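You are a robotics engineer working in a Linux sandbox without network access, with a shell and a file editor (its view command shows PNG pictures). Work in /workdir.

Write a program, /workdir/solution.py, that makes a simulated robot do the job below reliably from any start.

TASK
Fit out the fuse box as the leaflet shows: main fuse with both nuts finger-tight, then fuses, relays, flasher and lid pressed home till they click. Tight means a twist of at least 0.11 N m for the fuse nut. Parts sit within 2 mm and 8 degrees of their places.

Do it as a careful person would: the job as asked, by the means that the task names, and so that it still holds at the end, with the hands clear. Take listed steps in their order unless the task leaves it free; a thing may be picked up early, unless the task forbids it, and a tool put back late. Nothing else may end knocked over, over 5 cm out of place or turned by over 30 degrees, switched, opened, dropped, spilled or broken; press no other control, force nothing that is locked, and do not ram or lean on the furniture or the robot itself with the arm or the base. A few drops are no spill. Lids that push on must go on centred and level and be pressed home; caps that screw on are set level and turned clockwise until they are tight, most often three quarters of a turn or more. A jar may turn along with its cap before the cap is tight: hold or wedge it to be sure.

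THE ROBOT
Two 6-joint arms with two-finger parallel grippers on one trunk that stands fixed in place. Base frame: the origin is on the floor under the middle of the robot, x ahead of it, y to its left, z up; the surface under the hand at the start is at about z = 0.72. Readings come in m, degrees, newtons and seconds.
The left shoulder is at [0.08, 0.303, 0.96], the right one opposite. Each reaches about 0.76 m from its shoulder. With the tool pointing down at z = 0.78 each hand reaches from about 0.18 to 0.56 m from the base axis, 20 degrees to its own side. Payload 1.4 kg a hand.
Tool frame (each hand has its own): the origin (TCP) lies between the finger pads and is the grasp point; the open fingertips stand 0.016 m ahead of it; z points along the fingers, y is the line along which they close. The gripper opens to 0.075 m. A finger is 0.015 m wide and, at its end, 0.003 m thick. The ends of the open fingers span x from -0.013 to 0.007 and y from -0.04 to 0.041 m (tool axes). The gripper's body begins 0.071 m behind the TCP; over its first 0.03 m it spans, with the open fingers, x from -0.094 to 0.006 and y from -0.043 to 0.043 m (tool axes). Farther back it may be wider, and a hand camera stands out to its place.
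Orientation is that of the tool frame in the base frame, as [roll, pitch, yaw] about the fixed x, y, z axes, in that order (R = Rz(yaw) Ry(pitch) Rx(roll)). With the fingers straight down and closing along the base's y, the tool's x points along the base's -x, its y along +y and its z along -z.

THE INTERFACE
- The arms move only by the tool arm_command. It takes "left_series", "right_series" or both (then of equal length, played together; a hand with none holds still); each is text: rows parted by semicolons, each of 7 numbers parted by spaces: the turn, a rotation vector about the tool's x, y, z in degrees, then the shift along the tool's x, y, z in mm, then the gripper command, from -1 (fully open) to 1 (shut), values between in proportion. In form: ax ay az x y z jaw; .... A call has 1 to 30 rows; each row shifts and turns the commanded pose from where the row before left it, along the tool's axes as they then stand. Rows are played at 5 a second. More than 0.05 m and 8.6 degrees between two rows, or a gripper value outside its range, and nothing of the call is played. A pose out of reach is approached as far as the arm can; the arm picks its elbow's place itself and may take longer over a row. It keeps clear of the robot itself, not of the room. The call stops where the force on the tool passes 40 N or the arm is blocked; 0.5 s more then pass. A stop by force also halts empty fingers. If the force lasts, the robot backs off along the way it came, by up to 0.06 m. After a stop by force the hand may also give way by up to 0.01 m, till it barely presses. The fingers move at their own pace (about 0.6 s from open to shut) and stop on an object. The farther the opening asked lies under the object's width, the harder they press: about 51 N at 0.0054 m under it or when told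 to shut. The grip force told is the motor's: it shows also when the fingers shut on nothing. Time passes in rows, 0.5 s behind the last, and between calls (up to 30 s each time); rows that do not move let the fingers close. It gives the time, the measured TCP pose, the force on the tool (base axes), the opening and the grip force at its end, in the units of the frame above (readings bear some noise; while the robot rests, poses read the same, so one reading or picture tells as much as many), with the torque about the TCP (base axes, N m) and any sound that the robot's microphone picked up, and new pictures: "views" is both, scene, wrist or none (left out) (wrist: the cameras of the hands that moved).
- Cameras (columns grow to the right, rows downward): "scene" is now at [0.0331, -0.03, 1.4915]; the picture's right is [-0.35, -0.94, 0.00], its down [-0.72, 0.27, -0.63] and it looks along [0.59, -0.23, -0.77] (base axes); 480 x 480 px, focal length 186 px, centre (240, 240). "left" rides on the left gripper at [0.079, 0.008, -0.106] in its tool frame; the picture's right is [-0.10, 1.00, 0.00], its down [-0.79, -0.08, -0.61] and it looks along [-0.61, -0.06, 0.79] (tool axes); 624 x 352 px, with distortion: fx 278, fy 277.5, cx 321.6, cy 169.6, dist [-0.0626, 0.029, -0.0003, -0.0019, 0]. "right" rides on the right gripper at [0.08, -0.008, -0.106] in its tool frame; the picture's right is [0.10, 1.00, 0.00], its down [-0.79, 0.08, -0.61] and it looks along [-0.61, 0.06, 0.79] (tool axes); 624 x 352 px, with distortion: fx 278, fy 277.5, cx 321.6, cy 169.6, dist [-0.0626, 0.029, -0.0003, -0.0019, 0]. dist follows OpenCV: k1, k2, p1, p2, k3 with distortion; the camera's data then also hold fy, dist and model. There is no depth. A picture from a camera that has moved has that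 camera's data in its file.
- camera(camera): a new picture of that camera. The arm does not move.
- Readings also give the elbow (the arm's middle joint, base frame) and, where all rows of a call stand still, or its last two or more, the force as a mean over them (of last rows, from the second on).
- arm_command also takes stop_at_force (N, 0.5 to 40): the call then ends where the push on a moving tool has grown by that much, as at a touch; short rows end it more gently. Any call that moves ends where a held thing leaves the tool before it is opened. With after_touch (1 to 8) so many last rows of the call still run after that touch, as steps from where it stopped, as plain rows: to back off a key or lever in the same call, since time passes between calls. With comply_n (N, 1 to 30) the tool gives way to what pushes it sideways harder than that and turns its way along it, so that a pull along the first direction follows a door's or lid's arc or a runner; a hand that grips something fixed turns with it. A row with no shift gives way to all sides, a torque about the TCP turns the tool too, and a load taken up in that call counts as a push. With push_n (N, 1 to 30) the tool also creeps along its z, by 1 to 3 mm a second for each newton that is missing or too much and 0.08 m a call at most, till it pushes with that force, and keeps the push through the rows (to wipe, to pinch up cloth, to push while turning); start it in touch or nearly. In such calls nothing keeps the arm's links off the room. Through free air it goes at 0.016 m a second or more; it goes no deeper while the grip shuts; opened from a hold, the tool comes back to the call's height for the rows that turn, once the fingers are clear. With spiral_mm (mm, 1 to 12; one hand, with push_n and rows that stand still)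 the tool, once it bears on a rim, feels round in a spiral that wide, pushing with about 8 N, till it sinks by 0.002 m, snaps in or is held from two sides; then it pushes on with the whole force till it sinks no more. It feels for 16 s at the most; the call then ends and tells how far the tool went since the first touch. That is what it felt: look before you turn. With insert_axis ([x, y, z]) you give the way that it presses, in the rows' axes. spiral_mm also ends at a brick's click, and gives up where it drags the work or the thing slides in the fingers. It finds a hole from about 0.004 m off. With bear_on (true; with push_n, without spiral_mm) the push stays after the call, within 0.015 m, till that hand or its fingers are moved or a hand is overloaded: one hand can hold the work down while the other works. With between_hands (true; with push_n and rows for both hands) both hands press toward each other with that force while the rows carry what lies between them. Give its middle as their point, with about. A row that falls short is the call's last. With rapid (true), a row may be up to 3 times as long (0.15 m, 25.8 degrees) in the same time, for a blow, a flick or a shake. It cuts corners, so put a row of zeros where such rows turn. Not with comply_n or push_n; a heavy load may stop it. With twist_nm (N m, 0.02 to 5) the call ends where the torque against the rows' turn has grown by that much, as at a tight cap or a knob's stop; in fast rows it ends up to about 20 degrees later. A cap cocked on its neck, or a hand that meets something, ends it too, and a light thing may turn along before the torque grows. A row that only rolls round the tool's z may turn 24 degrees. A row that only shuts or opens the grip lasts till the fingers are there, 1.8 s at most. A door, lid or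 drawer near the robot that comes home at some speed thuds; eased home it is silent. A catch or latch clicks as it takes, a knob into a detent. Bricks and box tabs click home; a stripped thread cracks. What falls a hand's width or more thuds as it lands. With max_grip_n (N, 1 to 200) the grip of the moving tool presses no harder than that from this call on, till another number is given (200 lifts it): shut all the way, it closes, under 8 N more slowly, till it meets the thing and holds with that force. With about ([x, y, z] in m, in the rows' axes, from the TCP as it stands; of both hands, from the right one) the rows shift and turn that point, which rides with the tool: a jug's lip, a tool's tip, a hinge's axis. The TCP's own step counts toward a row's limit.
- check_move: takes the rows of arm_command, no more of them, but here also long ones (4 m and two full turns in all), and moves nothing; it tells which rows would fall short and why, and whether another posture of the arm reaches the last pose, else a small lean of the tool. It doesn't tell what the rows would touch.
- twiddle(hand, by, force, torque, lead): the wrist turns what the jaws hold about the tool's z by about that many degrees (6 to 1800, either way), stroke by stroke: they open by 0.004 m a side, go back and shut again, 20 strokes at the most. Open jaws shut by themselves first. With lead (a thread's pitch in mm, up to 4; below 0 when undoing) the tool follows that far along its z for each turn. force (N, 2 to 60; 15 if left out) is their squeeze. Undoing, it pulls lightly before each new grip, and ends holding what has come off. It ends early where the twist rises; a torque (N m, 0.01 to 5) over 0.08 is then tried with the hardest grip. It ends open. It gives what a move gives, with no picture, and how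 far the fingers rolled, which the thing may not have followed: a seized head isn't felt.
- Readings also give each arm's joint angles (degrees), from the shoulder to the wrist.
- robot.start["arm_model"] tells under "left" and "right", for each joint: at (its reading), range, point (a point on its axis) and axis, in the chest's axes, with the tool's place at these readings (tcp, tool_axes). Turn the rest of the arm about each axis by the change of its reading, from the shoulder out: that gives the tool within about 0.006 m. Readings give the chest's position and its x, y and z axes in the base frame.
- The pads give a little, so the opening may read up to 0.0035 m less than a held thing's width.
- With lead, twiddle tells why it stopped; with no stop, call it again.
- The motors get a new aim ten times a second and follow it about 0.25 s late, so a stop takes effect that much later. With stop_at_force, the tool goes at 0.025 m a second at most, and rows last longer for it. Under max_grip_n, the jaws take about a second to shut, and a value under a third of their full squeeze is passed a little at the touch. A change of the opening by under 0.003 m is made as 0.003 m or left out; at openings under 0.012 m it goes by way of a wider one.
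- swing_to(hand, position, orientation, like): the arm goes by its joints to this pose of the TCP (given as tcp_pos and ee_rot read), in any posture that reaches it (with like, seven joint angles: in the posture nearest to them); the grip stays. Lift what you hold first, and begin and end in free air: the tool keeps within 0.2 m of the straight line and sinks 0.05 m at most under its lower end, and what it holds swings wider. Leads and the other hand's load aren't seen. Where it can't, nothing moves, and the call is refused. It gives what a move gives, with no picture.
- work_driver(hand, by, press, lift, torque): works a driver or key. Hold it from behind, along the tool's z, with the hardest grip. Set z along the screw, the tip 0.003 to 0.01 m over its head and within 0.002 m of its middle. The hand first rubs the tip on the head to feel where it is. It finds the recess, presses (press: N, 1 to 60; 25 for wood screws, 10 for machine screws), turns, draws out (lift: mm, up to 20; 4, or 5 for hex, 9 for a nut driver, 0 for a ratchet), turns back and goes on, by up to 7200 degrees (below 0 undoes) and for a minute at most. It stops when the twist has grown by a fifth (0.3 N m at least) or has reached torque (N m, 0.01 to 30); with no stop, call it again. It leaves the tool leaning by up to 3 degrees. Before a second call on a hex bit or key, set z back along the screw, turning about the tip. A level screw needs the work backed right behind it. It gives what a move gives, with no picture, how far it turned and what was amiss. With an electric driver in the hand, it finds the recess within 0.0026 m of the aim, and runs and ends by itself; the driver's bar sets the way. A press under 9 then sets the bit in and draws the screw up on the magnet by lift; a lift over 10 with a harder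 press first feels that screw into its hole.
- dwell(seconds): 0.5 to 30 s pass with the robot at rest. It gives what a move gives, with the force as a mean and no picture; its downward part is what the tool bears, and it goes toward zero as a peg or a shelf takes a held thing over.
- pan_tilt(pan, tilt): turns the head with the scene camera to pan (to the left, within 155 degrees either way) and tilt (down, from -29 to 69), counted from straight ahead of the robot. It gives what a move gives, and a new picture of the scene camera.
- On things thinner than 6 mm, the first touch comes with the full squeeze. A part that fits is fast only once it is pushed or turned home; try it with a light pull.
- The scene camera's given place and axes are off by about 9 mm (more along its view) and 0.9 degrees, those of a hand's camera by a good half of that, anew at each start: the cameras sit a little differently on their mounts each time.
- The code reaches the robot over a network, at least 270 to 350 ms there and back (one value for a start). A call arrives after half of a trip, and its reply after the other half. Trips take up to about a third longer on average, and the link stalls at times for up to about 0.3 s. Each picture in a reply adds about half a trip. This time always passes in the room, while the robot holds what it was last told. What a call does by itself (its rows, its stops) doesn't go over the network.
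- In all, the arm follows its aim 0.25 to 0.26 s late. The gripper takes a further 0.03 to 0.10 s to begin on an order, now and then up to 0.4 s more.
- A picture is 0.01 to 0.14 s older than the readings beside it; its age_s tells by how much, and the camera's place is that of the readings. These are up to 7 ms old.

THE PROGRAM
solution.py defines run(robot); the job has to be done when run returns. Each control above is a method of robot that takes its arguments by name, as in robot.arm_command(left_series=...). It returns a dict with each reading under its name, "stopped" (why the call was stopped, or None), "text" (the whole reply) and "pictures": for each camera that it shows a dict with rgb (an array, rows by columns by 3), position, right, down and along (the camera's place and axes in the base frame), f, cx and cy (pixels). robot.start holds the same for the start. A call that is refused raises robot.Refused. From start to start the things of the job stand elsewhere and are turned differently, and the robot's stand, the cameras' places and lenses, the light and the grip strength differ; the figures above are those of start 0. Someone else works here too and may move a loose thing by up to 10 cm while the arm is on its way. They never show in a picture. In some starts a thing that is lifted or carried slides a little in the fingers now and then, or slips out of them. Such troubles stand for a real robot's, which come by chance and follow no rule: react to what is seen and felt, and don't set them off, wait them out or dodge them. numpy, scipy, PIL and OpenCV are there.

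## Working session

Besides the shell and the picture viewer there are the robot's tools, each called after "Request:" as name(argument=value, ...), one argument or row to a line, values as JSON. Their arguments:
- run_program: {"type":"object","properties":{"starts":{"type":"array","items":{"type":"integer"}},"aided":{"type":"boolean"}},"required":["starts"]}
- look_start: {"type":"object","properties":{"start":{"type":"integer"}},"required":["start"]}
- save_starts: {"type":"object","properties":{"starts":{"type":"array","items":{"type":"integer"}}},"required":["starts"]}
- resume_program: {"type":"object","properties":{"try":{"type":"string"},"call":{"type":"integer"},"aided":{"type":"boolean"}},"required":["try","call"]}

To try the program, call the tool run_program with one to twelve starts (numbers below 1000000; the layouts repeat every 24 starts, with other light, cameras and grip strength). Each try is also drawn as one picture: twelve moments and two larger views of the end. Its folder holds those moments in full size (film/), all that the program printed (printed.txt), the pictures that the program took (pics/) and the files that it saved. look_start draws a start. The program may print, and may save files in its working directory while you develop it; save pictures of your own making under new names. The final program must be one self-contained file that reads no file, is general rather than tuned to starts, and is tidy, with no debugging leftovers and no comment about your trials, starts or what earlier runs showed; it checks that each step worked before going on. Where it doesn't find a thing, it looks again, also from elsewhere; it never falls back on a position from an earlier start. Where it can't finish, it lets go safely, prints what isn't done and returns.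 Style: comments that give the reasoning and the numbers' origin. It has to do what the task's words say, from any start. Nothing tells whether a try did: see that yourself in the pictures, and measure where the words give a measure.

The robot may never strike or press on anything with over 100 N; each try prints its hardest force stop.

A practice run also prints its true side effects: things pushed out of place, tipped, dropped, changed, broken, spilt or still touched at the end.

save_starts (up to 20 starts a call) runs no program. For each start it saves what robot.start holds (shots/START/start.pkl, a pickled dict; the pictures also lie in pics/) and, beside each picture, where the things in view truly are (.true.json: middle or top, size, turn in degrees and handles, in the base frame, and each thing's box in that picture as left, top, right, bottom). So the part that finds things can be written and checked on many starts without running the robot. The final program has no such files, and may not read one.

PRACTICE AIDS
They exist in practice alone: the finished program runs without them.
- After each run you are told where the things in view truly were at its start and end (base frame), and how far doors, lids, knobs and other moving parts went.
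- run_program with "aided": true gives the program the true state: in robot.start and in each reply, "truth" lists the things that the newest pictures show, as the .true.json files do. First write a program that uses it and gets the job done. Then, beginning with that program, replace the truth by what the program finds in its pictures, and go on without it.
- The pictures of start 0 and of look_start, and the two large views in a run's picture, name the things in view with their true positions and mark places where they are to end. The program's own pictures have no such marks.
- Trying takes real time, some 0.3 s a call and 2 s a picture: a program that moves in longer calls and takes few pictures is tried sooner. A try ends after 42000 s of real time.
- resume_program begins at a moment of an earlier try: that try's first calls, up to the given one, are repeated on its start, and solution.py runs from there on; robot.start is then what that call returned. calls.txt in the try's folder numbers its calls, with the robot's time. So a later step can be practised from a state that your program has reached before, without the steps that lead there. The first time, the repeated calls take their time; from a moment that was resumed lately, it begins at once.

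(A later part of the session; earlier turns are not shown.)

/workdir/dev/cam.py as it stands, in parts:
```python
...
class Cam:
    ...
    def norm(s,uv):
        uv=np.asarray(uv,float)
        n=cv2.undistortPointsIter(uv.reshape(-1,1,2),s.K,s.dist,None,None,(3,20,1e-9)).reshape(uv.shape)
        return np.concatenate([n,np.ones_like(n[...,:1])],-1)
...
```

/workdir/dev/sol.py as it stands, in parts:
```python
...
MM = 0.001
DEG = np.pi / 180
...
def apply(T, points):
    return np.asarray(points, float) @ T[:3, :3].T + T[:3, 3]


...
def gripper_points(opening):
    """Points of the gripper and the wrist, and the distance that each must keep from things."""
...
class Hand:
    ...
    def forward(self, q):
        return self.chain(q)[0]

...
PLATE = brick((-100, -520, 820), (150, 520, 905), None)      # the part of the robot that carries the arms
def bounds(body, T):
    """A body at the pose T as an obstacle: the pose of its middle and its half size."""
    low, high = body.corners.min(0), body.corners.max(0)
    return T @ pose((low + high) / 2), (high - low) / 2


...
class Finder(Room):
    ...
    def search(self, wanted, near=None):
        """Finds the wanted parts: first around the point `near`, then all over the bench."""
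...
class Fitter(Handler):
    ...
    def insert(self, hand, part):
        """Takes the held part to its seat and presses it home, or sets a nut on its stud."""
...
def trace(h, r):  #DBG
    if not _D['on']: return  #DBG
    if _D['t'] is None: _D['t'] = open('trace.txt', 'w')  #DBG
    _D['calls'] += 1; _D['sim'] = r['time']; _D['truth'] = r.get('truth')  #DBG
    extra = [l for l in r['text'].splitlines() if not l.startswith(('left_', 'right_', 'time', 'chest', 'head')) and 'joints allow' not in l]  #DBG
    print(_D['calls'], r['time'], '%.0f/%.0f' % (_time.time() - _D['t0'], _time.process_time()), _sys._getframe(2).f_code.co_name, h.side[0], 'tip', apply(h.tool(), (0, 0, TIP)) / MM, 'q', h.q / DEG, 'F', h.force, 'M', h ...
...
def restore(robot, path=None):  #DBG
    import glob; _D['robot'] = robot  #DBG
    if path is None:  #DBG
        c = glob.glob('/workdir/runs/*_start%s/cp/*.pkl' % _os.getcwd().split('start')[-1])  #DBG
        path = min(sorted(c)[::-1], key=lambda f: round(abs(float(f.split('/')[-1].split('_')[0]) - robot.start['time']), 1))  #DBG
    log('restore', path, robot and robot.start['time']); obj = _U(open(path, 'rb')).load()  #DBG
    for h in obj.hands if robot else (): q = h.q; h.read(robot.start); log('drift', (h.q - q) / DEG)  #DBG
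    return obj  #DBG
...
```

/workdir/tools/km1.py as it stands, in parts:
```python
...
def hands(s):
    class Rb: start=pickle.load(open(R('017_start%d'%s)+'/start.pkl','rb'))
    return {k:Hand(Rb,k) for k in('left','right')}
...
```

```bash
cd /workdir && cat > /tmp/b1.py <<'E'
import sys,re,glob,pickle;sys.path.insert(0,'dev')
from sol import *
import sol
for f in sorted(glob.glob('runs/031*/trace.txt')):
    run=f.rsplit('/',1)[0]
    r=sol.restore(None,glob.glob(run+'/cp/*found.pkl')[0])
    for l in open(f):
        if "robot's body" in l:
            h=r.hands[l.split()[4]=='r']; q=np.array(re.search(r'q \[([^\]]*)\]',l).group(1).split(),float)*DEG; op=float(l.split(' op ')[1].split()[0])
            T=h.forward(q); P,R=gripper_points(round(op,3)); W=apply(T,P)
            S,half=bounds(PLATE,np.eye(4)); o=np.abs(W-S[:3,3])-half; d=np.linalg.norm(o.clip(0),axis=1)+np.minimum(o.max(1),0)-R
            k=d.argmin(); print(run[-7:],h.side[0],q/DEG,'%.1f'%(d[k]/MM),P[k]/MM,W[k]/MM,R[k]/MM, 'z',T[:3,2],'x',T[:3,0])
E
OMP_NUM_THREADS=1 python3 /tmp/b1.py; for s in 4 13 15; do echo == $s; sed -n '/checkpoint found/,$p' runs/031_start$s/log.txt | grep -v "cand\|settled" | cut -c1-170 | head -70; done
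```

```text
start15 l [47.77 51.61 92.48 59.   56.88 51.54] 26.9 [  86.    0. -114.] [190.91 -13.63 935.22] 24.0 z [-0.63 -0.12 -0.77] x [-0.76 -0.14  0.64]
start15 l [47.63 51.61 92.41 59.49 56.9  51.48] 28.0 [  86.    0. -114.] [191.65 -13.18 936.14] 24.0 z [-0.63 -0.12 -0.77] x [-0.75 -0.15  0.64]
start22 l [  65.11   70.41   45.12   77.22   61.51 -114.91] 13.7 [-94. -44. -55.] [ 167.67 -114.26  855.36] 4.0 z [-0.51 -0.02 -0.86] x [ 0.86  0.05 -0.51]
start22 r [ 19.33   3.39 151.01  27.12  71.58  79.79] 6.1 [  6. -50. -62.] [ 162.15 -188.72  869.79] 6.0 z [-0.13  0.29 -0.95] x [-0.47  0.83  0.32]
start22 r [ 21.02   4.27 149.68  27.98  72.53  76.68] 6.6 [  6. -50. -62.] [ 162.55 -189.14  869.17] 6.0 z [-0.14  0.27 -0.95] x [-0.54  0.79  0.3 ]
start22 r [  3.76  17.01 153.4   19.3   54.58  66.93] 6.6 [  6. -50. -62.] [ 162.63 -211.11  850.2 ] 6.0 z [-0.18  0.57 -0.8 ] x [-0.34  0.73  0.59]
start22 r [  5.59  17.99 151.58  21.29  55.79  62.32] 6.6 [  6. -50. -62.] [ 162.63 -213.54  847.86] 6.0 z [-0.21  0.54 -0.81] x [-0.43  0.69  0.58]
start22 r [  4.63  17.79 152.39  20.51  55.31  63.9 ] 5.9 [  6. -50. -62.] [ 161.87 -213.3   848.33] 6.0 z [-0.2   0.55 -0.81] x [-0.4   0.71  0.58]
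_start4 r [ 56.48  42.8  104.99  31.4   88.52  10.9 ] 5.1 [  86.    0. -114.] [179.06 -73.05 850.8 ] 24.0 z [-0.01  0.03 -1.  ] x [-0.7  -0.71 -0.01]
_start4 l [ 56.26  31.78 115.07  20.68  58.61 -75.8 ] 2.4 [-94. -50. -62.] [158.42 -38.57 875.81] 6.0 z [-0.33 -0.44 -0.83] x [ 0.62  0.57 -0.55]
== 4
[225 107 666] checkpoint found
[225 107 666] PICK 30 A cartridge left [ 1. -0. -0.] [ 0. -1.  0.] 30 0 0.0100 0.0300
[228 108 679] locate 30 A cartridge 0.68 [ 8.52 -3.7   0.29] [-0.25  0.16  0.39]
[228 108 679] print pink - 0.000
[231 109 684] locate 30 A cartridge 0.50 [ 7.6  -3.04  0.56] [-0.14  0.15  0.63]
[242 109 703] shut left 0.0 0.0140
[243 109 705] TROUBLE the fingers missed the 30 A cartridge
[253 112 735] print pink - -
[257 114 750] print pink - 0.062
[257 114 750] FOUND 30 A cartridge 0.87 [ 0.57 -0.03  0.73] [ 1.  0. -0.]
[257 114 750] PICK 30 A cartridge left [ 1. -0. -0.] [0. 1. 0.] 30 0 0.0100 0.0300
[262 115 771] locate 30 A cartridge 0.72 [ 6.86 -0.74  0.15] [-0.3   0.17  1.45]
[262 115 771] print pink 0.005 -
[262 115 771] TROUBLE the 30 A cartridge lies otherwise than it seemed
[271 118 801] print pink - -
[275 120 816] print pink - 0.039
[275 120 816] FOUND 30 A cartridge 0.86 [ 0.57 -0.03  0.73] [1. 0. 0.]
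[275 120 816] PICK 30 A cartridge left [ 1. -0. -0.] [ 0. -1.  0.] 30 0 0.0100 0.0300
[280 121 836] locate 30 A cartridge 0.69 [ 6.24 -1.81  0.22] [-0.33  0.22  1.26]
[280 121 836] print pink - 0.001
[285 122 844] locate 30 A cartridge 0.49 [ 8.38 -3.12  0.45] [-0.14  0.18 -0.18]
[294 122 860] shut left 0.0 0.0140
[295 122 862] TROUBLE the fingers missed the 30 A cartridge
[305 125 892] print pink - -
[309 127 907] print pink 0.236 0.051
[309 127 907] FOUND 30 A cartridge 0.87 [ 0.57 -0.02  0.73] [ 1. -0.  0.]
[309 127 907] PICK 30 A cartridge left [ 1. -0. -0.] [ 0. -1.  0.] 30 0 0.0100 0.0300
[314 128 926] locate 30 A cartridge 0.61 [ 0.5   4.06 -0.65] [-0.02 -0.05  1.  ]
[314 128 926] print pink - 0.019
[319 129 934] locate 30 A cartridge 0.24 [ 1.3  -3.15 -0.63] [ 0.48  0.9  -0.97]
[330 129 950] shut left 0.0132 0.0140
[332 130 954] in hand 1.27 [-0.43 -0.01  0.06] [ 0.01  1.   -0.03]
[332 130 954] LAY 30 A cartridge [ 0.24 -0.02  0.73] [ 1. -0. -0.]
[338 130 971] PICK 30 A cartridge right [ 1. -0. -0.] [0. 1. 0.] 0 0 0.0100 0.0300
[342 131 987] locate 30 A cartridge 0.98 [ 1.23  0.64 -0.22] [-0.02 -0.02 -0.12]
[342 131 987] print pink 0.145 -
[346 132 993] locate 30 A cartridge 0.98 [-1.24  0.47 -0.44] [0.12 0.18 0.5 ]
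[348 132 996] TROUBLE the right arm was stopped: None
[356 135 1020] print pink - -
[361 137 1042] print pink - 0.178
[361 137 1042] FOUND 30 A cartridge 0.91 [ 0.24 -0.02  0.73] [1. 0. 0.]
[361 137 1042] PICK 30 A cartridge right [ 1. -0. -0.] [0. 1. 0.] 0 0 0.0100 0.0300
[364 138 1048] locate 30 A cartridge 0.98 [-0.8   1.38 -0.32] [0.16 0.15 0.99]
[364 138 1048] print pink 0.145 -
[369 139 1055] locate 30 A cartridge 0.98 [ 1.62 -0.71 -0.41] [ 0.06  0.13 -1.17]
[372 139 1060] shut right 0.0132 0.0140
[374 140 1064] in hand 1.39 [-1.   -0.5   0.33] [ 0.18  1.05 -0.78]
[374 140 1064] MEET [ 0.32 -0.11  0.79] [-0.4   0.57 -0.72] [ 0.14 -0.72 -0.68] [1. 0. 0.] 0
[376 141 1072] in hand 1.33 [-0.07 -0.01  0.17] [ 0.07  0.24 -0.08]
[383 142 1091] print pink 0.374 -
[383 142 1091] seen by taker [ 0.9   1.22 -0.16] [-0.26 -1.11 -0.63] 1.47
[387 142 1098] shut left 0.0109 0.0120
[392 144 1106] in hand 1.45 [-1.44  0.26  0.57] [-0.13 -1.88 -0.03]
[396 145 1121] in hand 1.46 [ 0.    0.12 -0.  ] [-0.12  0.68  0.2 ]
[396 145 1121] checkpoint above 30 A cartridge
[410 157 1145] at [ 0.17  0.18  5.65  0.35  0.16 -0.29] [-0.13 -0.07  0.24] 
[411 157 1148] pressed 5.0 [-1.4   0.99  6.99]
[413 158 1151] no box
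[413 158 1151] at [ 0.21  0.91  1.84  0.39  0.29 -0.32] [-1.55 -0.22  3.63] 
[414 158 1154] pressed 12.0 [ 0.    0.52 13.16]
[416 159 1156] no box
[416 159 1156] at [ 0.43  0.82  0.2   0.39  0.29 -0.32] [-0.5 -0.7  4.2] 
[417 159 1159] pressed 22.0 [ 1.86 -0.3  19.32]
[419 160 1162] no box
[419 160 1162] at [ 0.6   0.97 -3.32  0.31  0.17 -0.25] [ 2.16 -2.06  5.54] heard: snap
[421 161 1166] RESULT 30 A cartridge True
[421 161 1166] checkpoint done 30 A cartridge
[421 161 1166] PICK horn relay left [ 0. -1.  0.] [0. 0. 1.] 50 0 0.0210 0.0520
[424 162 1176] locate horn relay 0.33 [ 0.91 -7.57  0.  ] [ 0.38  1.   -1.12]
[436 163 1198] locate horn relay 0.45 [-0.84 -5.97 -0.61] [  0.5    0.2  -10.08]
== 13
[226 107 649] checkpoint found
[226 107 649] PICK 40 A cartridge right [ 1. -0. -0.] [0. 1. 0.] 0 0 0.0100 0.0300
[229 108 658] locate 40 A cartridge 0.98 [ 0.97  0.35 -0.22] [ 0.17 -0.22  0.32]
[229 108 658] print green 0.038 -
[229 108 658] TROUBLE the 40 A cartridge lies otherwise than it seemed
[235 111 671] print green - -
[239 113 684] print green 0.080 -
[239 113 684] FOUND 40 A cartridge 0.93 [ 0.42 -0.58  0.73] [1. 0. 0.]
[239 113 684] PICK 40 A cartridge right [ 1. -0. -0.] [0. 1. 0.] 0 0 0.0100 0.0300
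[242 114 692] locate 40 A cartridge 0.98 [ 1.22  1.21 -0.23] [ 0.11 -0.2   0.25]
[242 114 692] print green 0.066 -
[246 115 699] locate 40 A cartridge 0.98 [-1.12 -1.3  -0.36] [ 0.05 -0.16 -0.62]
[257 115 715] shut right 0.0133 0.0140
[259 116 719] in hand 1.07 [0.26 0.11 0.56] [-0.25 -0.52  0.06]
[259 116 719] MEET [ 0.36 -0.03  0.83] [-0.11  0.91 -0.4 ] [ 0.37 -0.89 -0.26] [0. 1. 0.] 48
[262 117 729] in hand 1.48 [-0.43  0.04  0.31] [0.05 0.8  0.09]
[271 118 749] print green - -
[271 118 749] seen by taker [ 1.21 -1.46  2.08] [-0.82 -0.11 -0.01] 1.49
[276 118 758] shut left 0.0129 0.0140
[281 120 765] in hand 1.43 [ 1.77  0.19 -3.16] [ 0.08  5.29 -0.06]
[285 121 780] in hand 1.33 [-0.76 -0.28  0.13] [ 1.4  -1.51 -0.19]
[285 121 780] checkpoint above 40 A cartridge
[299 133 806] at [ 2.53 -3.38 10.88 -0.24 -0.41 -0.22] [-0.01 -0.59  2.88] 
[300 133 809] pressed 5.0 [-2.62  1.93  9.62]
[302 134 811] at [ 2.57 -3.47 10.88 -0.1  -0.64 -0.12] [-1.19  0.78  3.75] 
[303 134 814] pressed 12.0 [-3.59  2.56 16.73]
[305 135 817] at [ 2.77 -3.47 10.84 -0.02 -0.89 -0.  ] [-0.65 -0.48  3.57] 
[306 135 820] pressed 22.0 [-5.51  4.1  27.23]
[308 136 823] at [ 4.3  -3.23 10.19 -0.17 -2.02  0.48] [ 0.81 -2.51  3.4 ] 
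[310 136 828] pressed 32.0 [ 0.1 -0.3  1.5]
[312 137 831] at [ 2.92 -1.69  9.98 -0.5  -2.85  0.84] [-0.16  0.24  0.42] 
[312 137 831] ray [ 6.49 -0.64 22.1 ]
[324 147 852] at [ 1.66 -0.57  8.61  0.   -0.44 -0.2 ] [-1.38  1.86  0.5 ] 
[325 147 855] pressed 5.0 [-1.74  1.28  7.59]
[327 148 857] at [ 5.15  0.13 -3.68 -0.11 -1.02  0.05] [-1.38  1.06  2.31] 
[328 148 860] pressed 12.0 [ 1.38 -0.34  9.31]
[330 149 863] at [ 5.24  0.12 -3.7  -0.1  -1.02  0.13] [-1.01  0.93  3.3 ] 
[331 149 866] pressed 22.0 [ 1.41  0.06 20.12]
[333 150 869] at [ 5.16 -0.   -3.66 -0.06 -1.08 -0.05] [ 0.09 -1.54  3.13] 
[335 150 874] pressed 32.0 [ 2.  -1.2  0.7]
[337 151 877] at [ 4.75 -0.02 -3.63 -1.05 -0.96 -0.26] [ 0.47 -0.78 -0.07] 
[339 152 881] RESULT 40 A cartridge True
[339 152 881] checkpoint done 40 A cartridge
[339 152 881] PICK fan relay right [ 0. -1.  0.] [0. 0. 1.] 30 0 0.0210 0.0520
[343 153 895] locate fan relay 0.96 [ 0.33 -1.66 -1.07] [-0.01 -0.12 -0.99]
[349 154 906] locate fan relay 0.84 [-0.12  4.28  0.25] [ 0.42 -0.13  0.1 ]
[360 154 925] shut right 0.0351 0.0360
[362 155 929] in hand 1.42 [-0.55  0.12 -1.  ] [ 0.08 -0.14  0.24]
[362 155 929] LAY fan relay [0.34 0.   0.73] [ 0. -1.  0.]
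[371 155 949] PICK fan relay left [ 0. -1.  0.] [1. 0. 0.] 0 0 0.0210 0.0440
[375 156 965] locate fan relay 0.69 [-1.54 -8.24 -0.99] [-0.24 -0.12  0.95]
[375 156 965] print blue [ 0.21 -0.02 -0.01 -0.  ]
[378 157 969] locate fan relay 0.85 [-1.73 -1.3  -1.07] [ 0.03 -0.42 -0.28]
[385 157 981] shut left 0.0269 0.0280
[387 158 984] in hand 1.41 [ 0.29 -0.37  0.06] [ 0.22 -0.72 -0.15]
[387 158 984] MEET [0.4  0.08 0.82] [-0.28 -0.59 -0.75] [ 0.55  0.55 -0.63] [0. 1. 0.] 10
[390 159 995] in hand 1.42 [-1.51  0.13  1.4 ] [-0.24  0.2   0.72]
[396 160 1011] print blue [ 0.16  0.   -0.    0.01]
[396 160 1011] seen by taker [-2.15 -4.33 -3.12] [ 0.31  1.69 -0.47] 0.71
[407 160 1029] shut right 0.0269 0.0280
[412 162 1037] in hand 1.36 [ 2.2  -0.46  3.3 ] [ 1.25 -0.41  0.95]
[417 163 1054] in hand 1.29 [ 0.23 -0.13  2.57] [ 0.13  3.64 -0.49]
[417 163 1054] checkpoint above fan relay
[419 164 1057] no box
[420 165 1059] no box
[421 166 1061] no box
[422 167 1063] no box
[431 175 1079] at [ 0.82  1.16 13.72  0.6  -0.39 -0.26] [-1.75 -0.5   2.08] 
[432 175 1082] pressed 5.0 [-0.07 -0.55 14.36]
[434 176 1084] no box
== 15
[160 76 437] checkpoint found
[160 76 437] PICK lid right [-0. -0.  1.] [0. 1. 0.] -40 0 0.0112 0.0660
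[163 77 458] locate lid 0.12 [-12.2    5.44   0.08] [0.58 0.83 2.82]
[163 77 458] TROUBLE the lid is not where it was
[173 81 492] FOUND lid 0.63 [0.4  0.09 0.77] [ 0. -0.  1.]
[173 81 492] PICK lid right [0. 0. 1.] [-1.  0.  0.] 20 0 0.0160 0.0280
[178 82 510] locate lid 0.00 [ 6.94 -6.74 -0.35] [3.96 0.97 3.24]
[184 83 519] locate lid 0.00 [-2.01 18.09 -1.59] [-1.22 -1.51 16.57]
[189 83 528] shut right 0.0 0.0120
[190 83 530] TROUBLE the fingers missed the lid
[200 87 556] FOUND lid 0.34 [ 0.2  -0.01  0.77] [0. 0. 1.]
[200 87 556] PICK lid left [-0. -0.  1.] [ 0. -1.  0.] -40 0 0.0112 0.0660
[203 88 566] locate lid 0.13 [-4.95 -3.49  0.  ] [  0.     0.   -10.18]
[206 88 570] TROUBLE the left arm was stopped: None
[208 88 573] TROUBLE the left arm was stopped: None
[219 92 615] FOUND lid 0.34 [0.36 0.06 0.77] [0. 0. 1.]
[219 92 615] PICK lid right [0. 0. 1.] [1. 0. 0.] 10 0 0.0160 0.0280
[223 93 630] locate lid 0.49 [ 4.63 -9.27  0.81] [-0.72 -1.26 -1.7 ]
[227 94 636] locate lid 0.42 [-3.68 -4.46  0.32] [ 0.31 -1.49  2.4 ]
[237 94 652] shut right 0.0 0.0120
[238 94 654] TROUBLE the fingers missed the lid
[435 186 1169] FOUND lid
[435 186 1169] TROUBLE the lid was not found
[435 186 1169] RESULT lid False
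[435 186 1169] checkpoint done lid
```

```bash
cd /workdir && cat tools/shots; grep " cal " runs/031_start4/log.txt | tail -2; tools/shots 031_start4 1 24 6
```

```text
#!/usr/bin/env python3
# shots RUN [first [last [cols]]]
import sys,glob,cv2;sys.path.insert(0,'/workdir/tools');from mont import mont
r=sys.argv[1];run=sorted(glob.glob('/workdir/runs/'+r+('' if 'start' in r else '_*')))[-1]
F=sorted(glob.glob(run+'/s/*.jpg'));a=[int(x) for x in sys.argv[2:]]
print(len(F));F=F[a[0] if a else 0:a[1] if len(a)>1 and a[1] else None][:40]
mont([cv2.imread(f) for f in F],a[2] if len(a)>2 else 8)
[53 25 166] cal left 12 [ 0.03 -0.14 -0.29  3.21 -2.49  0.99  2.86 -2.5   0.07 -0.69  0.23  0.05 -2.33  1.24 -1.52 -0.13  0.01] [475.27  38.07 748.08] -9.59 0.60
[53 25 166] cal right 12 [-0.18 -0.13  0.38  0.14  0.8   0.35 -0.09 -2.25  1.01 -0.15 -0.21 -0.14  0.97 -0.84  0.54 -0.07 -0.03] [475.27  38.07 748.08] -9.59 0.60
35
```

View /workdir/pics/a.png

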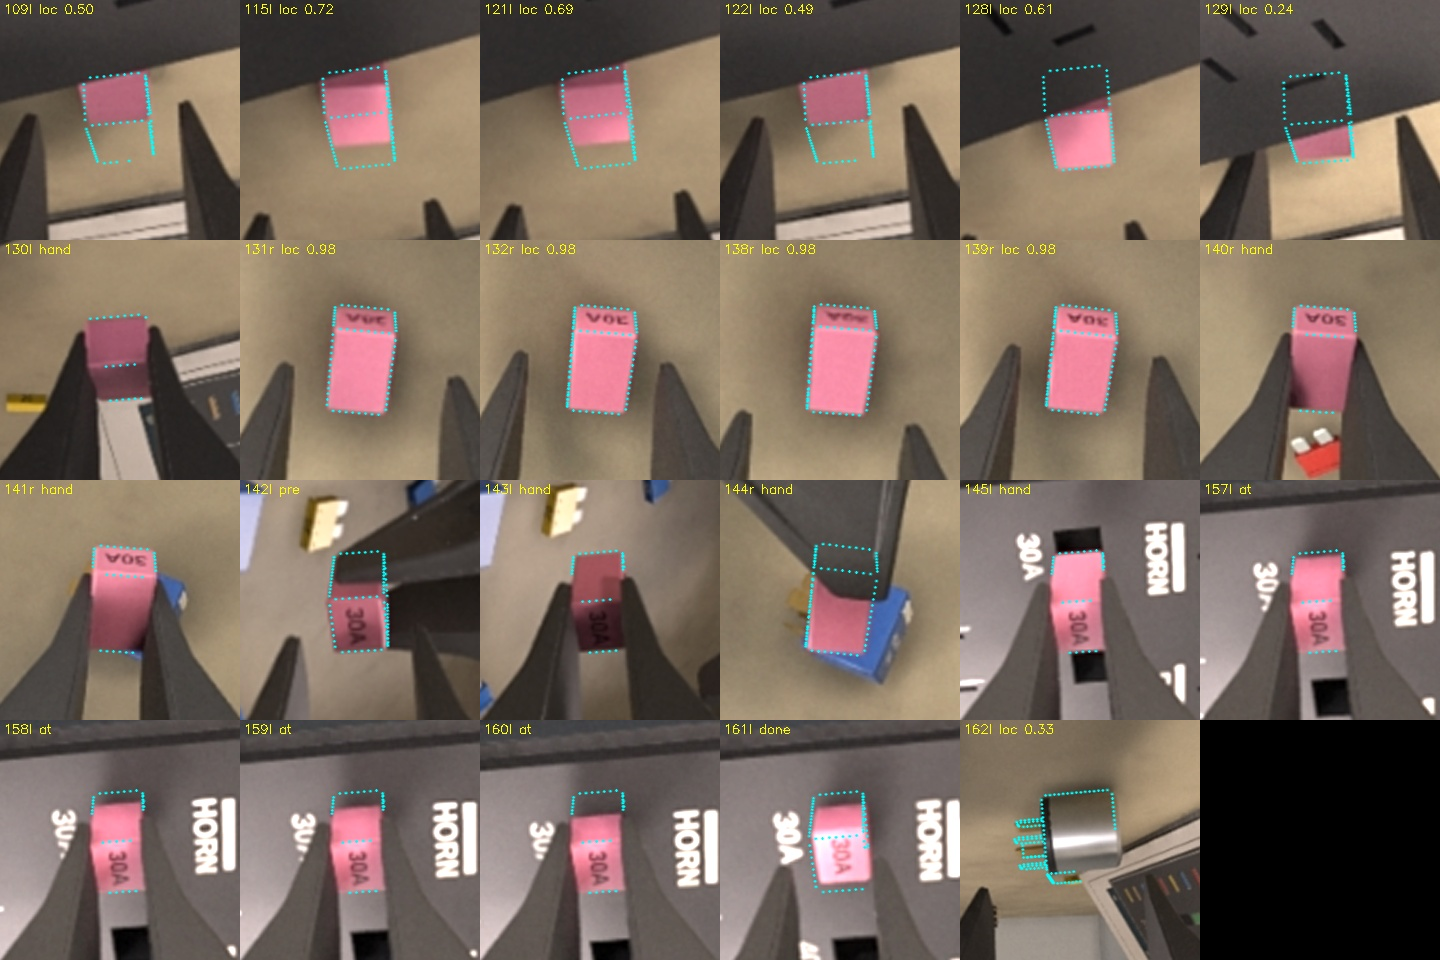

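```bash
cd /workdir && for s in 4 15; do echo == $s; sed -n '1,/checkpoint found/p' runs/031_start$s/log.txt | grep "lid\|neutral relay\|flasher\|shades\|horn\|pump\|picture" | cut -c1-170 | head -70; done; grep FOUND runs/031_start13/log.txt | head -18 | cut -d' ' -f5- | tr '\n' ';'
```

```text
== 4
[109 52 307] cand dark lid 0.44 [ 84.08 553.    22.93] True
[109 52 307] cand dark lid 0.00 [-227.34  271.5    23.05] False
[109 52 307] cand neutral relay 0.93 [  81.67 -458.22  -13.99] True
[109 52 307] cand neutral relay 0.70 [ 150.63 -292.88  -14.13] True
[109 52 307] cand neutral relay 0.33 [139.64  26.51 -14.03] False
[109 52 307] cand neutral relay 0.15 [ 289.89 -241.84  -14.15] False
[109 52 307] cand neutral relay 0.06 [-151.6   176.22  -14.16] False
[109 52 307] shades 0.00 -0.35
[109 52 307] cand neutral flasher 0.51 [137.85  23.3  -14.34] True
[109 52 307] cand neutral flasher 0.20 [ 294.25 -249.64  -14.06] False
[109 52 307] cand neutral flasher 0.02 [-153.14  176.02  -13.96] False
[157 75 455] cand dark lid 0.17 [-236.01  262.59   22.92] True
[157 75 455] cand dark lid 0.02 [ -68.31 -580.5    23.  ] True
[157 75 455] cand neutral relay 0.87 [  81.4  -458.6   -14.01] True
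[157 75 455] cand neutral relay 0.42 [138.14  23.24 -14.13] True
[157 75 455] cand neutral relay 0.40 [-233.76  264.9   -14.15] False
[157 75 455] cand neutral relay 0.00 [-152.87  182.56  -14.09] False
[157 75 455] shades 0.03 -0.06
[157 75 455] cand neutral flasher 0.48 [-233.89  264.67  -14.07] False
[157 75 455] cand neutral flasher 0.03 [-150.97  183.63  -14.1 ] True
[157 75 455] cand dark lid 0.17 [-236.01  262.59   22.92] True
[157 75 455] cand dark lid 0.02 [ -68.31 -580.5    23.  ] False
[157 75 455] cand neutral flasher 0.05 [-112.55  149.54  -14.11] True
[157 75 455] cand neutral flasher 0.03 [-150.97  183.63  -14.1 ] True
[160 76 481] cand dark lid 0.29 [-235.38  260.9    22.75] True
[160 76 481] cand dark lid 0.02 [ -68.31 -580.5    23.  ] True
[160 76 481] cand neutral flasher 0.48 [-234.19  264.59  -14.1 ] False
[160 76 481] cand neutral flasher 0.03 [-150.97  183.63  -14.1 ] True
[215 103 626] cand dark lid 0.77 [ 54.67 265.13  22.38] True
[215 103 626] cand dark lid 0.73 [ 54.93 264.95  22.42] False
[215 103 626] cand dark lid 0.47 [ 242.64 -457.96   22.92] False
[215 103 626] cand dark lid 0.47 [ 51.15 567.64  22.92] False
[215 103 626] cand dark lid 0.13 [ 168.53 -387.56   22.71] False
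[215 103 626] cand neutral flasher 0.80 [ 180.78 -385.64  -14.03] True
[215 103 626] cand neutral flasher 0.53 [ 301.56 -482.29  -14.03] False
[215 103 626] cand neutral flasher 0.41 [-237.19  258.71  -13.93] False
[225 107 666] cand dark lid 0.47 [ 51.15 567.64  22.92] True
[225 107 666] cand dark lid 0.14 [ 170.05 -382.35   22.92] False
[225 107 666] cand neutral flasher 0.78 [ 178.7  -384.21  -13.8 ] True
[225 107 666] print flasher 0.0 0.99032766
[225 107 666] cand neutral flasher 0.41 [-237.19  258.71  -13.93] False
[225 107 666] cand neutral flasher 0.14 [ 89.68 362.21  -4.06] False
[225 107 666] FOUND horn relay 0.87 [0.62 0.04 0.73] [-0. -1.  0.]
[225 107 666] FOUND pump relay 0.42 [ 0.48 -0.43  0.73] [ 0. -1. -0.]
[225 107 666] FOUND flasher 0.78 [ 0.59 -0.37  0.73] [-0.  1.  0.]
[225 107 666] FOUND lid 0.47 [0.62 0.59 0.77] [0. 0. 1.]
== 15
[109 52 290] cand dark lid 0.41 [-299.07  268.49   23.  ] True
[109 52 290] cand dark lid 0.26 [-301.92   -4.11   22.98] False
[109 52 290] cand neutral relay 0.71 [ 238.4  -319.43  -14.12] True
[109 52 290] cand neutral relay 0.64 [ -99.98 -325.44  -14.32] True
[109 52 290] cand neutral relay 0.44 [ 117.78 -409.91  -14.12] False
[109 52 290] cand neutral relay 0.05 [ -6.09 168.43 -14.06] False
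[109 52 290] shades -0.48 0.08
[109 52 290] cand neutral flasher 0.55 [ 117.17 -408.87  -14.11] True
[109 52 290] cand neutral flasher 0.40 [-167.97  164.23  -14.17] False
[109 52 290] cand neutral flasher 0.08 [-16.21 165.34 -13.89] False
[160 76 437] cand dark lid 0.42 [-301.1     5.64   22.95] True
[160 76 437] cand dark lid 0.01 [ -30.73 -538.56   22.98] False
[160 76 437] cand neutral relay 0.89 [ -99.97 -324.86  -14.07] True
[160 76 437] cand neutral relay 0.65 [ 238.12 -319.73  -14.33] True
[160 76 437] cand neutral relay 0.44 [ 116.91 -411.31  -14.15] False
[160 76 437] shades 0.06 -0.52
[160 76 437] cand neutral flasher 0.52 [ 117.53 -409.74  -14.2 ] True
[160 76 437] FOUND horn relay 0.89 [ 0.65 -0.5   0.73] [ 0. -1. -0.]
[160 76 437] FOUND pump relay 0.65 [ 0.32 -0.42  0.73] [-0. -1.  0.]
[160 76 437] FOUND flasher 0.52 [ 0.51 -0.56  0.73] [ 0.  1. -0.]
[160 76 437] FOUND lid 0.42 [ 0.2  -0.05  0.77] [0. 0. 1.]
main fuse 0.74 [0.37 0.2  0.73] [-0.  0.  1.];left nut 0.87 [ 0.29 -0.19  0.72] [0. 0. 1.];right nut 0.77 [ 0.64 -0.22  0.72] [ 0. -0.  1.];30 A cartridge 0.95 [ 0.61 -0.52  0.73] [ 1. -0.  0.];40 A cartridge 0.95 [ 0.42 -0.58  0.73] [1. 0. 0.];horn relay 0.71 [ 0.63 -0.27  0.73] [ 0. -1. -0.];fan relay 0.80 [ 0.62 -0.13  0.73] [ 0. -1.  0.];pump relay 0.68 [ 0.26 -0.38  0.73] [ 0. -1. -0.];flasher 0.58 [ 0.62 -0.43  0.73] [ 0.71  0.71 -0.  ];10 A fuse of slot 1 0.92 [ 0.33 -0.13  0.72] [-0.  1. -0.];15 A fuse of slot 2 0.91 [ 0.35 -0.08  0.72] [-0.  1. -0.];20 A fuse of slot 3 0.80 [ 0.2  -0.33  0.72] [0. 1. 0.];10 A fuse of slot 4 0.91 [ 0.29 -0.27  0.72] [ 0.  1. -0.];30 A fuse of slot 5 0.93 [ 0.37 -0.25  0.72] [-0.  1. -0.];15 A fuse of slot 6 0.89 [ 0.37 -0.54  0.72] [-0.  1. -0.];5 A fuse of slot 7 0.83 [ 0.6  -0.35  0.72] [0. 1. 0.];20 A fuse of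 slot 8 0.65 [ 0.26 -0.24  0.72] [-0.  1. -0.];lid 0.43 [ 0.2  -0.06  0.77] [0. 0. 1.];
```

```bash
cd /workdir && sed -n '/above fan relay/,$p' runs/031_start13/log.txt | grep -v "cand\|settled\|no box" | cut -c1-150 | head -64;  tools/shots 031_start13 3 43 8
```

```text
[417 163 1054] checkpoint above fan relay
[431 175 1079] at [ 0.82  1.16 13.72  0.6  -0.39 -0.26] [-1.75 -0.5   2.08] 
[432 175 1082] pressed 5.0 [-0.07 -0.55 14.36]
[434 176 1084] at [ 0.61  4.77 13.58  0.57 -0.86 -0.11] [3.61 0.94 4.26] 
[435 176 1087] pressed 12.0 [ 1.01 -0.63 17.92]
[437 177 1090] at [ 2.31  4.51 12.59  0.97 -2.36 -0.16] [4.35 1.35 3.8 ] 
[438 177 1092] pressed 22.0 [-0.44  0.61 26.48]
[440 178 1095] at [ 3.91  5.06 11.08  1.29 -3.34 -0.14] [2.02 0.34 5.07] 
[441 178 1098] pressed 32.0 [ 0.78  0.48 35.76]
[443 179 1101] at [ 3.57  6.26 10.09  1.3  -4.17 -0.08] [ 2.62 -0.3   6.53] 
[443 179 1101] ray [ 5.13 -0.65 23.51]
[449 183 1112] at [ 0.81 -0.4  12.28  0.51 -0.06 -0.25] [2.38 1.46 3.05] 
[450 183 1115] pressed 5.0 [ 1.07  0.31 14.93]
[452 184 1117] at [ 0.37 -0.21 12.25  0.62 -0.5  -0.2 ] [4.49 1.16 3.25] 
[453 184 1120] pressed 12.0 [-0.19  0.03 19.49]
[455 185 1123] at [ 0.06  0.04 12.03  0.9  -1.08 -0.23] [3.48 0.8  3.65] 
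[456 185 1126] pressed 22.0 [ 0.33  0.83 28.37]
[458 186 1128] at [-1.82 -0.23 10.81  1.08 -1.45 -0.16] [-0.4  -0.26  5.79] 
[459 186 1131] pressed 32.0 [ 0.41  0.33 35.65]
[461 187 1134] at [-1.86 -0.42  9.44  1.08 -1.61 -0.16] [-1.86 -0.32  6.38] 
[461 187 1134] ray [ 6.14 -0.74 21.63]
[475 199 1160] at [-2.49  2.76  7.96  0.71 -0.24 -0.01] [4.79 1.6  2.15] 
[476 199 1163] pressed 5.0 [-0.25 -0.28 10.31]
[478 200 1166] at [-2.91  2.86  6.89  0.96 -0.86  0.06] [1.61 0.57 2.43] 
[479 200 1169] pressed 12.0 [ 0.    0.41 17.07]
[481 201 1171] at [-3.15  2.48  1.48  1.18 -1.36  0.04] [3.18 1.24 3.48] heard: snap
[483 202 1176] RESULT fan relay True
[483 202 1176] checkpoint done fan relay
[483 202 1176] PICK lid right [-0. -0.  1.] [ 0. -1.  0.] -40 0 0.0112 0.0660
[486 203 1185] locate lid 0.03 [-13.84   2.11   0.85] [ 0.56 -0.28  2.72]
[486 203 1185] TROUBLE the lid is not where it was
[498 207 1224] FOUND lid 0.96 [0.57 0.08 0.77] [-0.  0.  1.]
[498 207 1224] PICK lid right [0. 0. 1.] [-1.  0.  0.] 48 0 0.0160 0.0280
[503 208 1242] locate lid 0.73 [-1.27  3.86  0.23] [-0.08 -0.16 -0.25]
[506 209 1248] locate lid 0.75 [ 0.38  3.7  -0.37] [ 0.95 -0.4  -0.49]
[518 209 1269] shut right 0.0137 0.0120
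[520 210 1273] in hand 0.85 [ 2.89 -0.64 -4.81] [0.1  1.7  0.47]
[522 211 1280] in hand 1.27 [-0.81  0.4  -5.75] [-2.61 -0.59 -0.57]
[522 211 1280] checkpoint above lid
[536 223 1306] at [-2.26 -8.57 11.84  0.55  0.89  0.03] [ 3.44 -0.16  0.59] 
[537 223 1309] pressed 5.0 [-1.88 -3.48 15.21]
[539 224 1312] at [-2.14 -7.22 11.32  1.51  0.43 -0.01] [ 2.87 -0.28  1.32] 
[540 224 1314] pressed 12.0 [-2.26 -4.67 22.16]
[542 225 1317] at [-4.73 -7.99 10.91  2.82 -1.07  0.02] [3.74 1.07 0.36] 
[543 225 1320] pressed 22.0 [ 0.56 -1.36 24.94]
[545 226 1323] at [-6.44 -6.42 10.42  3.93 -2.57 -0.33] [ 3.03 -0.25  1.83] 
[546 226 1326] pressed 32.0 [ 1.13 -0.24 33.09]
[548 227 1329] at [-4.07 -8.42 10.43  4.75 -3.16  0.14] [ 1.3  -0.07  4.11] 
[548 227 1329] ray [4.21 0.11 3.78]
[562 239 1356] at [-2.03  1.25 13.51 -0.01 -0.4   0.32] [2.87 0.49 0.95] 
[563 239 1358] pressed 5.0 [ 0.51 -3.89 14.83]
[565 240 1361] at [-1.96  6.4  10.38  0.68 -0.85  0.66] [3.01 0.4  2.86] 
[566 240 1364] pressed 12.0 [ 0.21 -3.92 21.48]
[568 241 1366] at [-2.48  1.37 12.9   2.12 -1.85  0.05] [3.6  0.32 3.83] 
[569 241 1369] pressed 22.0 [ 0.84 -3.51 27.68]
[571 242 1372] at [-4.1   2.59 12.63  3.49 -2.63 -0.07] [ 1.79 -0.92  4.83] 
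[572 242 1375] pressed 32.0 [ 2.   -2.71 34.45]
[574 243 1378] at [-5.18  5.46 11.11  4.55 -3.19 -0.18] [ 3.41 -0.66  4.73] 
[574 243 1378] ray [-3.89  0.97 16.6 ]
[588 255 1404] at [-0.64  3.66  8.72  1.94  1.56 -0.15] [ 1.89  0.09 -1.56] 
[589 255 1407] pressed 5.0 [-0.47 -3.13 14.96]
[591 256 1409] at [-1.02  6.54  7.38  2.76  1.57 -0.05] [ 3.1  -0.61  1.23] 
[592 256 1412] pressed 12.0 [-0.76 -1.51 19.82]
[594 257 1414] at [-1.73  2.33 11.03  2.85  0.23 -0.75] [ 1.18 -0.38  2.7 ] 
115
```

View /workdir/pics/a.png

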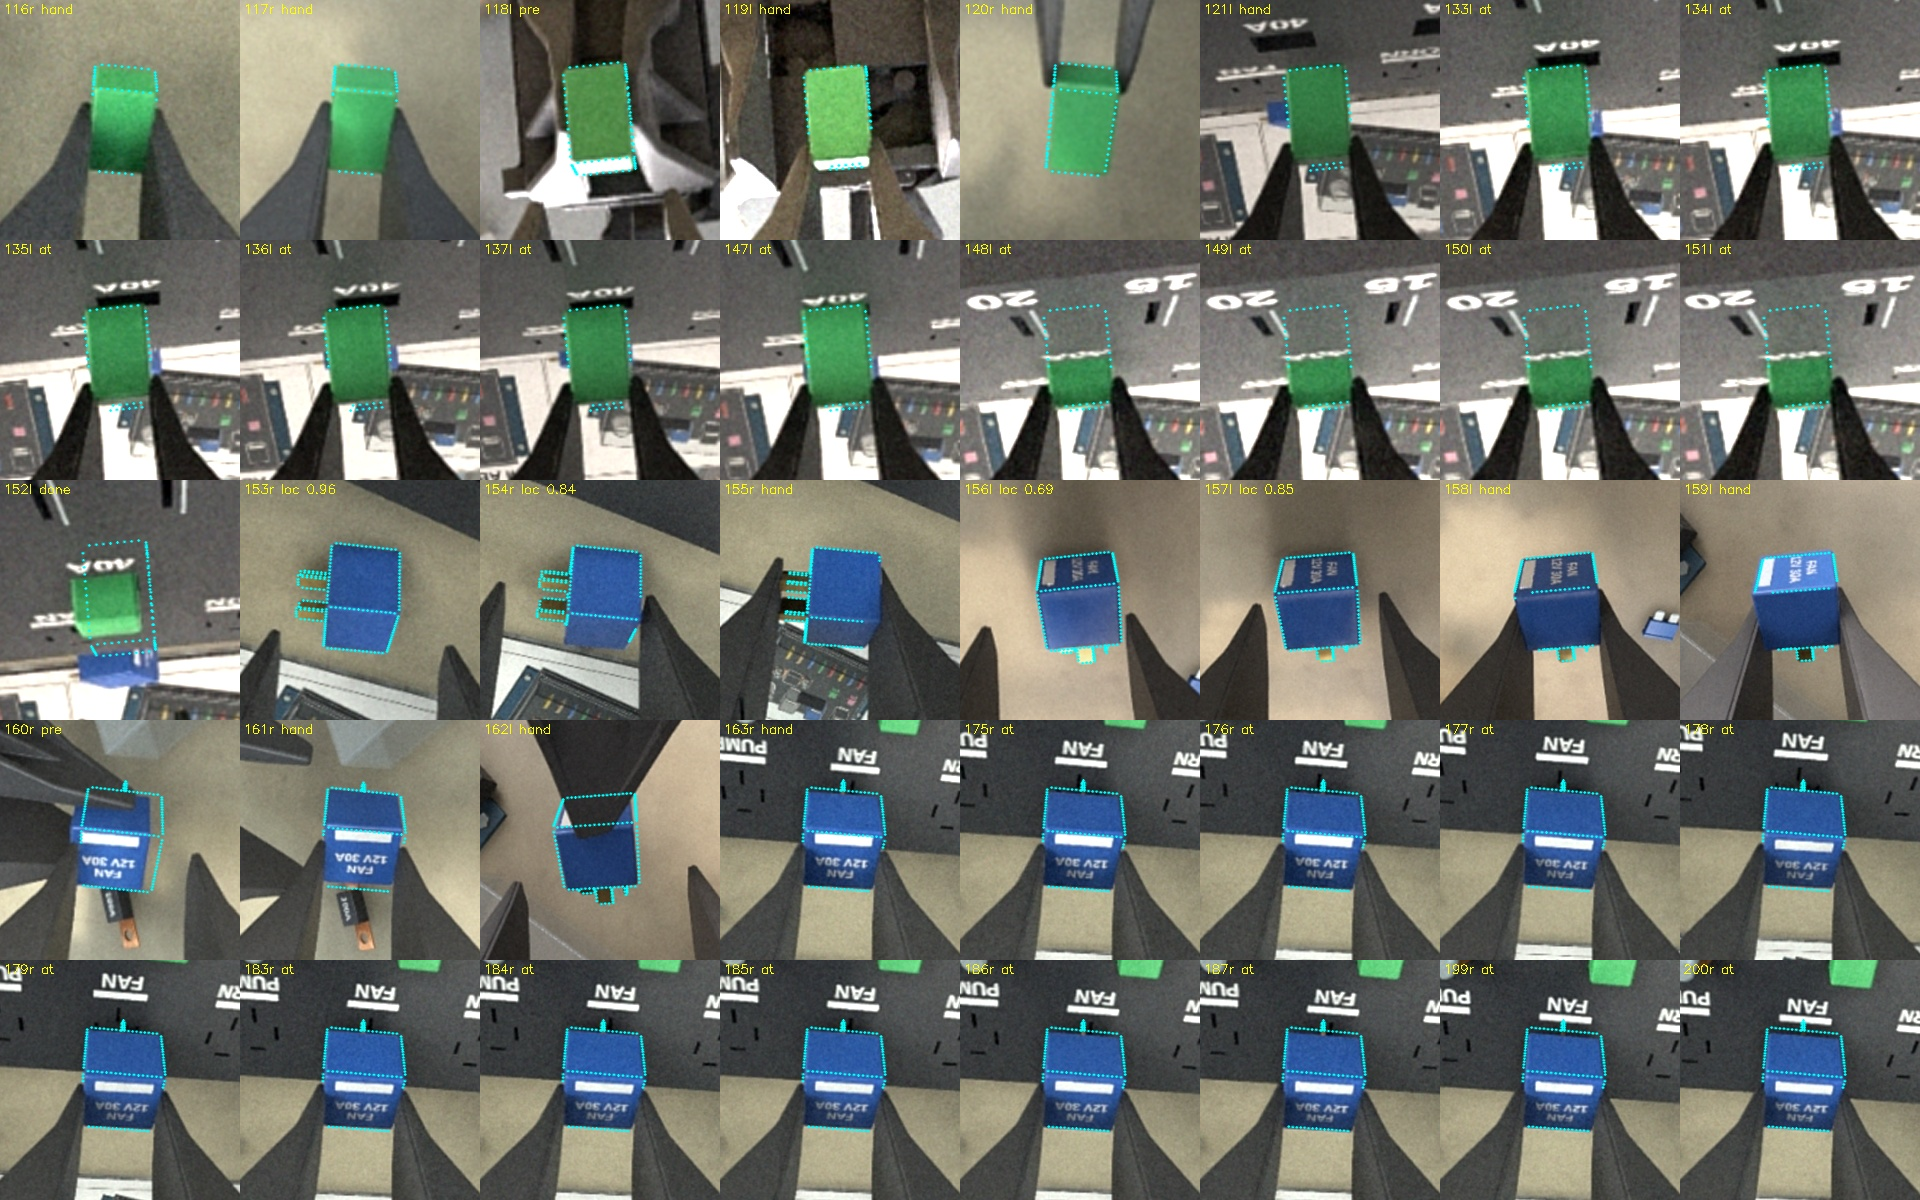

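```bash
cd /workdir && sed -n '/above 40 A/,/RESULT/p' runs/031_start13/log.txt | grep "settled" | cut -c1-150; sed -n '286,302p;418,436p' runs/031_start13/trace.txt | cut -d' ' -f1,5- | sed 's/ M .*//' | cut -c1-150;  sed -n '/above fan/,/RESULT/p' runs/031_start13/log.txt | grep "settled\|no box" | cut -c1-150 | tr '\n' ';'
```

```text
[297 132 802] settled 10 [-1.74  3.1   0.11]
[322 146 848] settled 8 [-0.13  0.05 -0.34]
286 l tip [ 503.06 -110.73  778.5 ] q [ 48.49  62.3   64.91  15.9  121.72  29.79] F [ 0.  -0.2  0.6]
287 l tip [ 502.97 -110.85  778.51] q [ 48.5   62.31  64.91  15.9  121.72  29.8 ] F [-0.23  0.16  0.32]
288 l tip [ 500.38 -114.3   776.93] q [ 48.9   62.49  65.    15.5  121.73  29.8 ] F [ 0.4 -0.7  0.4]
289 l tip [ 501.08 -113.2   775.39] q [ 48.78  62.69  64.91  15.51 121.72  29.79] F [ 0.1 -0.2  0.4]
290 l tip [ 501.38 -113.54  773.03] q [ 48.78  63.15  64.48  15.59 121.71  29.78] F [-1.3  1.6  0.7]
291 l tip [ 501.04 -112.91  770.23] q [ 48.78  63.47  64.39  15.61 121.73  29.77] F [ 0.  -1.2  0.7]
292 l tip [ 498.7  -110.76  767.18] q [ 48.81  63.32  65.21  15.42 121.72  29.78] F [ 0.9 -1.4  0.8]
293 l tip [ 499.2  -110.56  767.03] q [ 48.77  63.39  65.11  15.44 121.74  29.8 ] F [ 0.7 -1.7  0.3]
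294 l tip [ 499.9  -113.26  769.69] q [ 48.89  63.42  64.61  15.49 121.78  29.79] F [ 0.1 -0.8  0.1]
295 l tip [ 498.78 -112.03  767.08] q [ 48.9   63.51  64.92  15.42 121.78  29.79] F [ 2.1 -0.8  0. ]
296 l tip [ 499.05 -111.89  766.91] q [ 48.88  63.58  64.8   15.51 121.8   29.83] F [-1.  -0.6 -0.2]
297 l tip [ 501.73 -116.53  767.68] q [ 48.96  64.36  63.39  15.42 121.78  29.8 ] F [ 2.9 -1.6  0.4]
298 l tip [ 501.7  -116.94  767.9 ] q [ 48.99  64.39  63.28  15.48 121.79  29.77] F [-0.7  0.2  2.8]
299 l tip [ 501.69 -117.    767.97] q [ 49.    64.39  63.28  15.48 121.79  29.77] F [-0.01 -0.59  2.88]
300 l tip [ 500.59 -116.21  766.3 ] q [ 49.11  64.46  63.49  15.41 122.06  29.59] F [-2.62  1.93  9.62]
301 l tip [ 501.62 -117.11  767.66] q [ 49.11  64.51  63.21  15.4  122.17  29.78] F [-2.   0.4  3.2]
302 l tip [ 501.63 -117.12  767.72] q [ 49.11  64.51  63.21  15.4  122.17  29.78] F [-1.19  0.78  3.75]
418 r tip [ 536.85 -128.23  783.84] q [19.81 55.86 62.17 47.08 94.5  24.7 ] F [ 1.5 -0.7  1.3]
419 r tip [ 536.85 -128.24  783.78] q [19.81 55.87 62.17 47.07 94.5  24.7 ] F [2.36 0.49 1.07]
420 r tip [ 536.86 -127.9   783.51] q [20.   55.88 62.19 47.   94.93 24.69] F [1.7 1.3 4.6]
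421 r tip [ 537.13 -128.52  783.68] q [19.89 55.81 62.3  46.91 94.83 24.68] F [3.4 1.1 3.4]
422 r tip [ 537.09 -128.5   783.62] q [19.91 55.81 62.31 46.9  94.88 24.7 ] F [3.5 0.5 2.8]
423 r tip [ 538.1  -128.25  783.45] q [19.91 55.99 62.01 46.92 94.9  24.69] F [2.8 1.  1.9]
424 r tip [ 543.25 -124.69  783.7 ] q [20.08 57.29 59.49 47.8  94.89 24.71] F [5.  2.  3.3]
425 r tip [ 540.61 -122.28  783.48] q [20.46 56.13 61.8  46.1  94.91 24.71] F [ 0.3 -0.8  0. ]
426 r tip [ 540.1  -122.85  783.42] q [20.4  56.9  60.29 47.6  94.89 24.78] F [4.2 0.5 2.2]
427 r tip [ 539.81 -122.71  783.4 ] q [20.41 56.69 60.7  47.31 94.9  24.97] F [3.1 0.5 2.8]
428 r tip [ 539.58 -123.06  783.63] q [20.37 56.41 61.19 46.98 94.91 25.24] F [2.6 0.3 3.6]
429 r tip [ 539.76 -123.45  783.56] q [20.3  56.37 61.28 46.89 94.88 25.3 ] F [3.1 0.3 2.8]
430 r tip [ 539.55 -123.37  783.19] q [20.32 56.36 61.39 46.81 94.87 25.31] F [-2.3 -0.5  2.2]
431 r tip [ 539.51 -123.39  783.47] q [20.32 56.31 61.41 46.81 94.87 25.31] F [-1.75 -0.5   2.08]
432 r tip [ 539.   -123.09  779.97] q [20.41 56.39 62.09 46.01 95.   25.4 ] F [-0.07 -0.55 14.36]
433 r tip [ 539.76 -123.24  783.54] q [20.37 55.81 62.39 45.88 95.01 25.4 ] F [3.5 1.2 3.9]
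434 r tip [ 539.8  -123.25  783.6 ] q [20.36 55.8  62.39 45.88 95.02 25.4 ] F [3.61 0.94 4.26]
435 r tip [ 539.4  -123.11  777.76] q [20.47 55.7  64.   44.   95.21 25.42] F [ 1.01 -0.63 17.92]
436 r tip [ 541.23 -123.68  782.43] q [20.37 54.49 65.31 42.83 95.31 25.4 ] F [4.2 1.6 3.8]
[419 164 1057] no box;[420 165 1059] no box;[421 166 1061] no box;[422 167 1063] no box;[429 174 1075] settled 10 [-0.31 -1.05 -0.73];[434 176 1084] no box;[437 177 1090] no box;[440 178 1095] no box;[443 179 1101] no box;[445 180 1104] no box;[446 181 1106] no box;[447 182 1108] no box;[447 182 1108] settled 2 [0.22 0.48 0.52];[449 183 1112] no box;[452 184 1117] no box;[455 185 1123] no box;[458 186 1128] no box;[461 187 1134] no box;[468 193 1147] no box;[470 195 1150] no box;[471 196 1152] no box;[472 197 1154] no box;[473 198 1156] no box;[473 198 1156] settled 10 [ 3.95 -2.45  2.85];[475 199 1160] no box;[478 200 1166] no box;[481 201 1171] no box;
```

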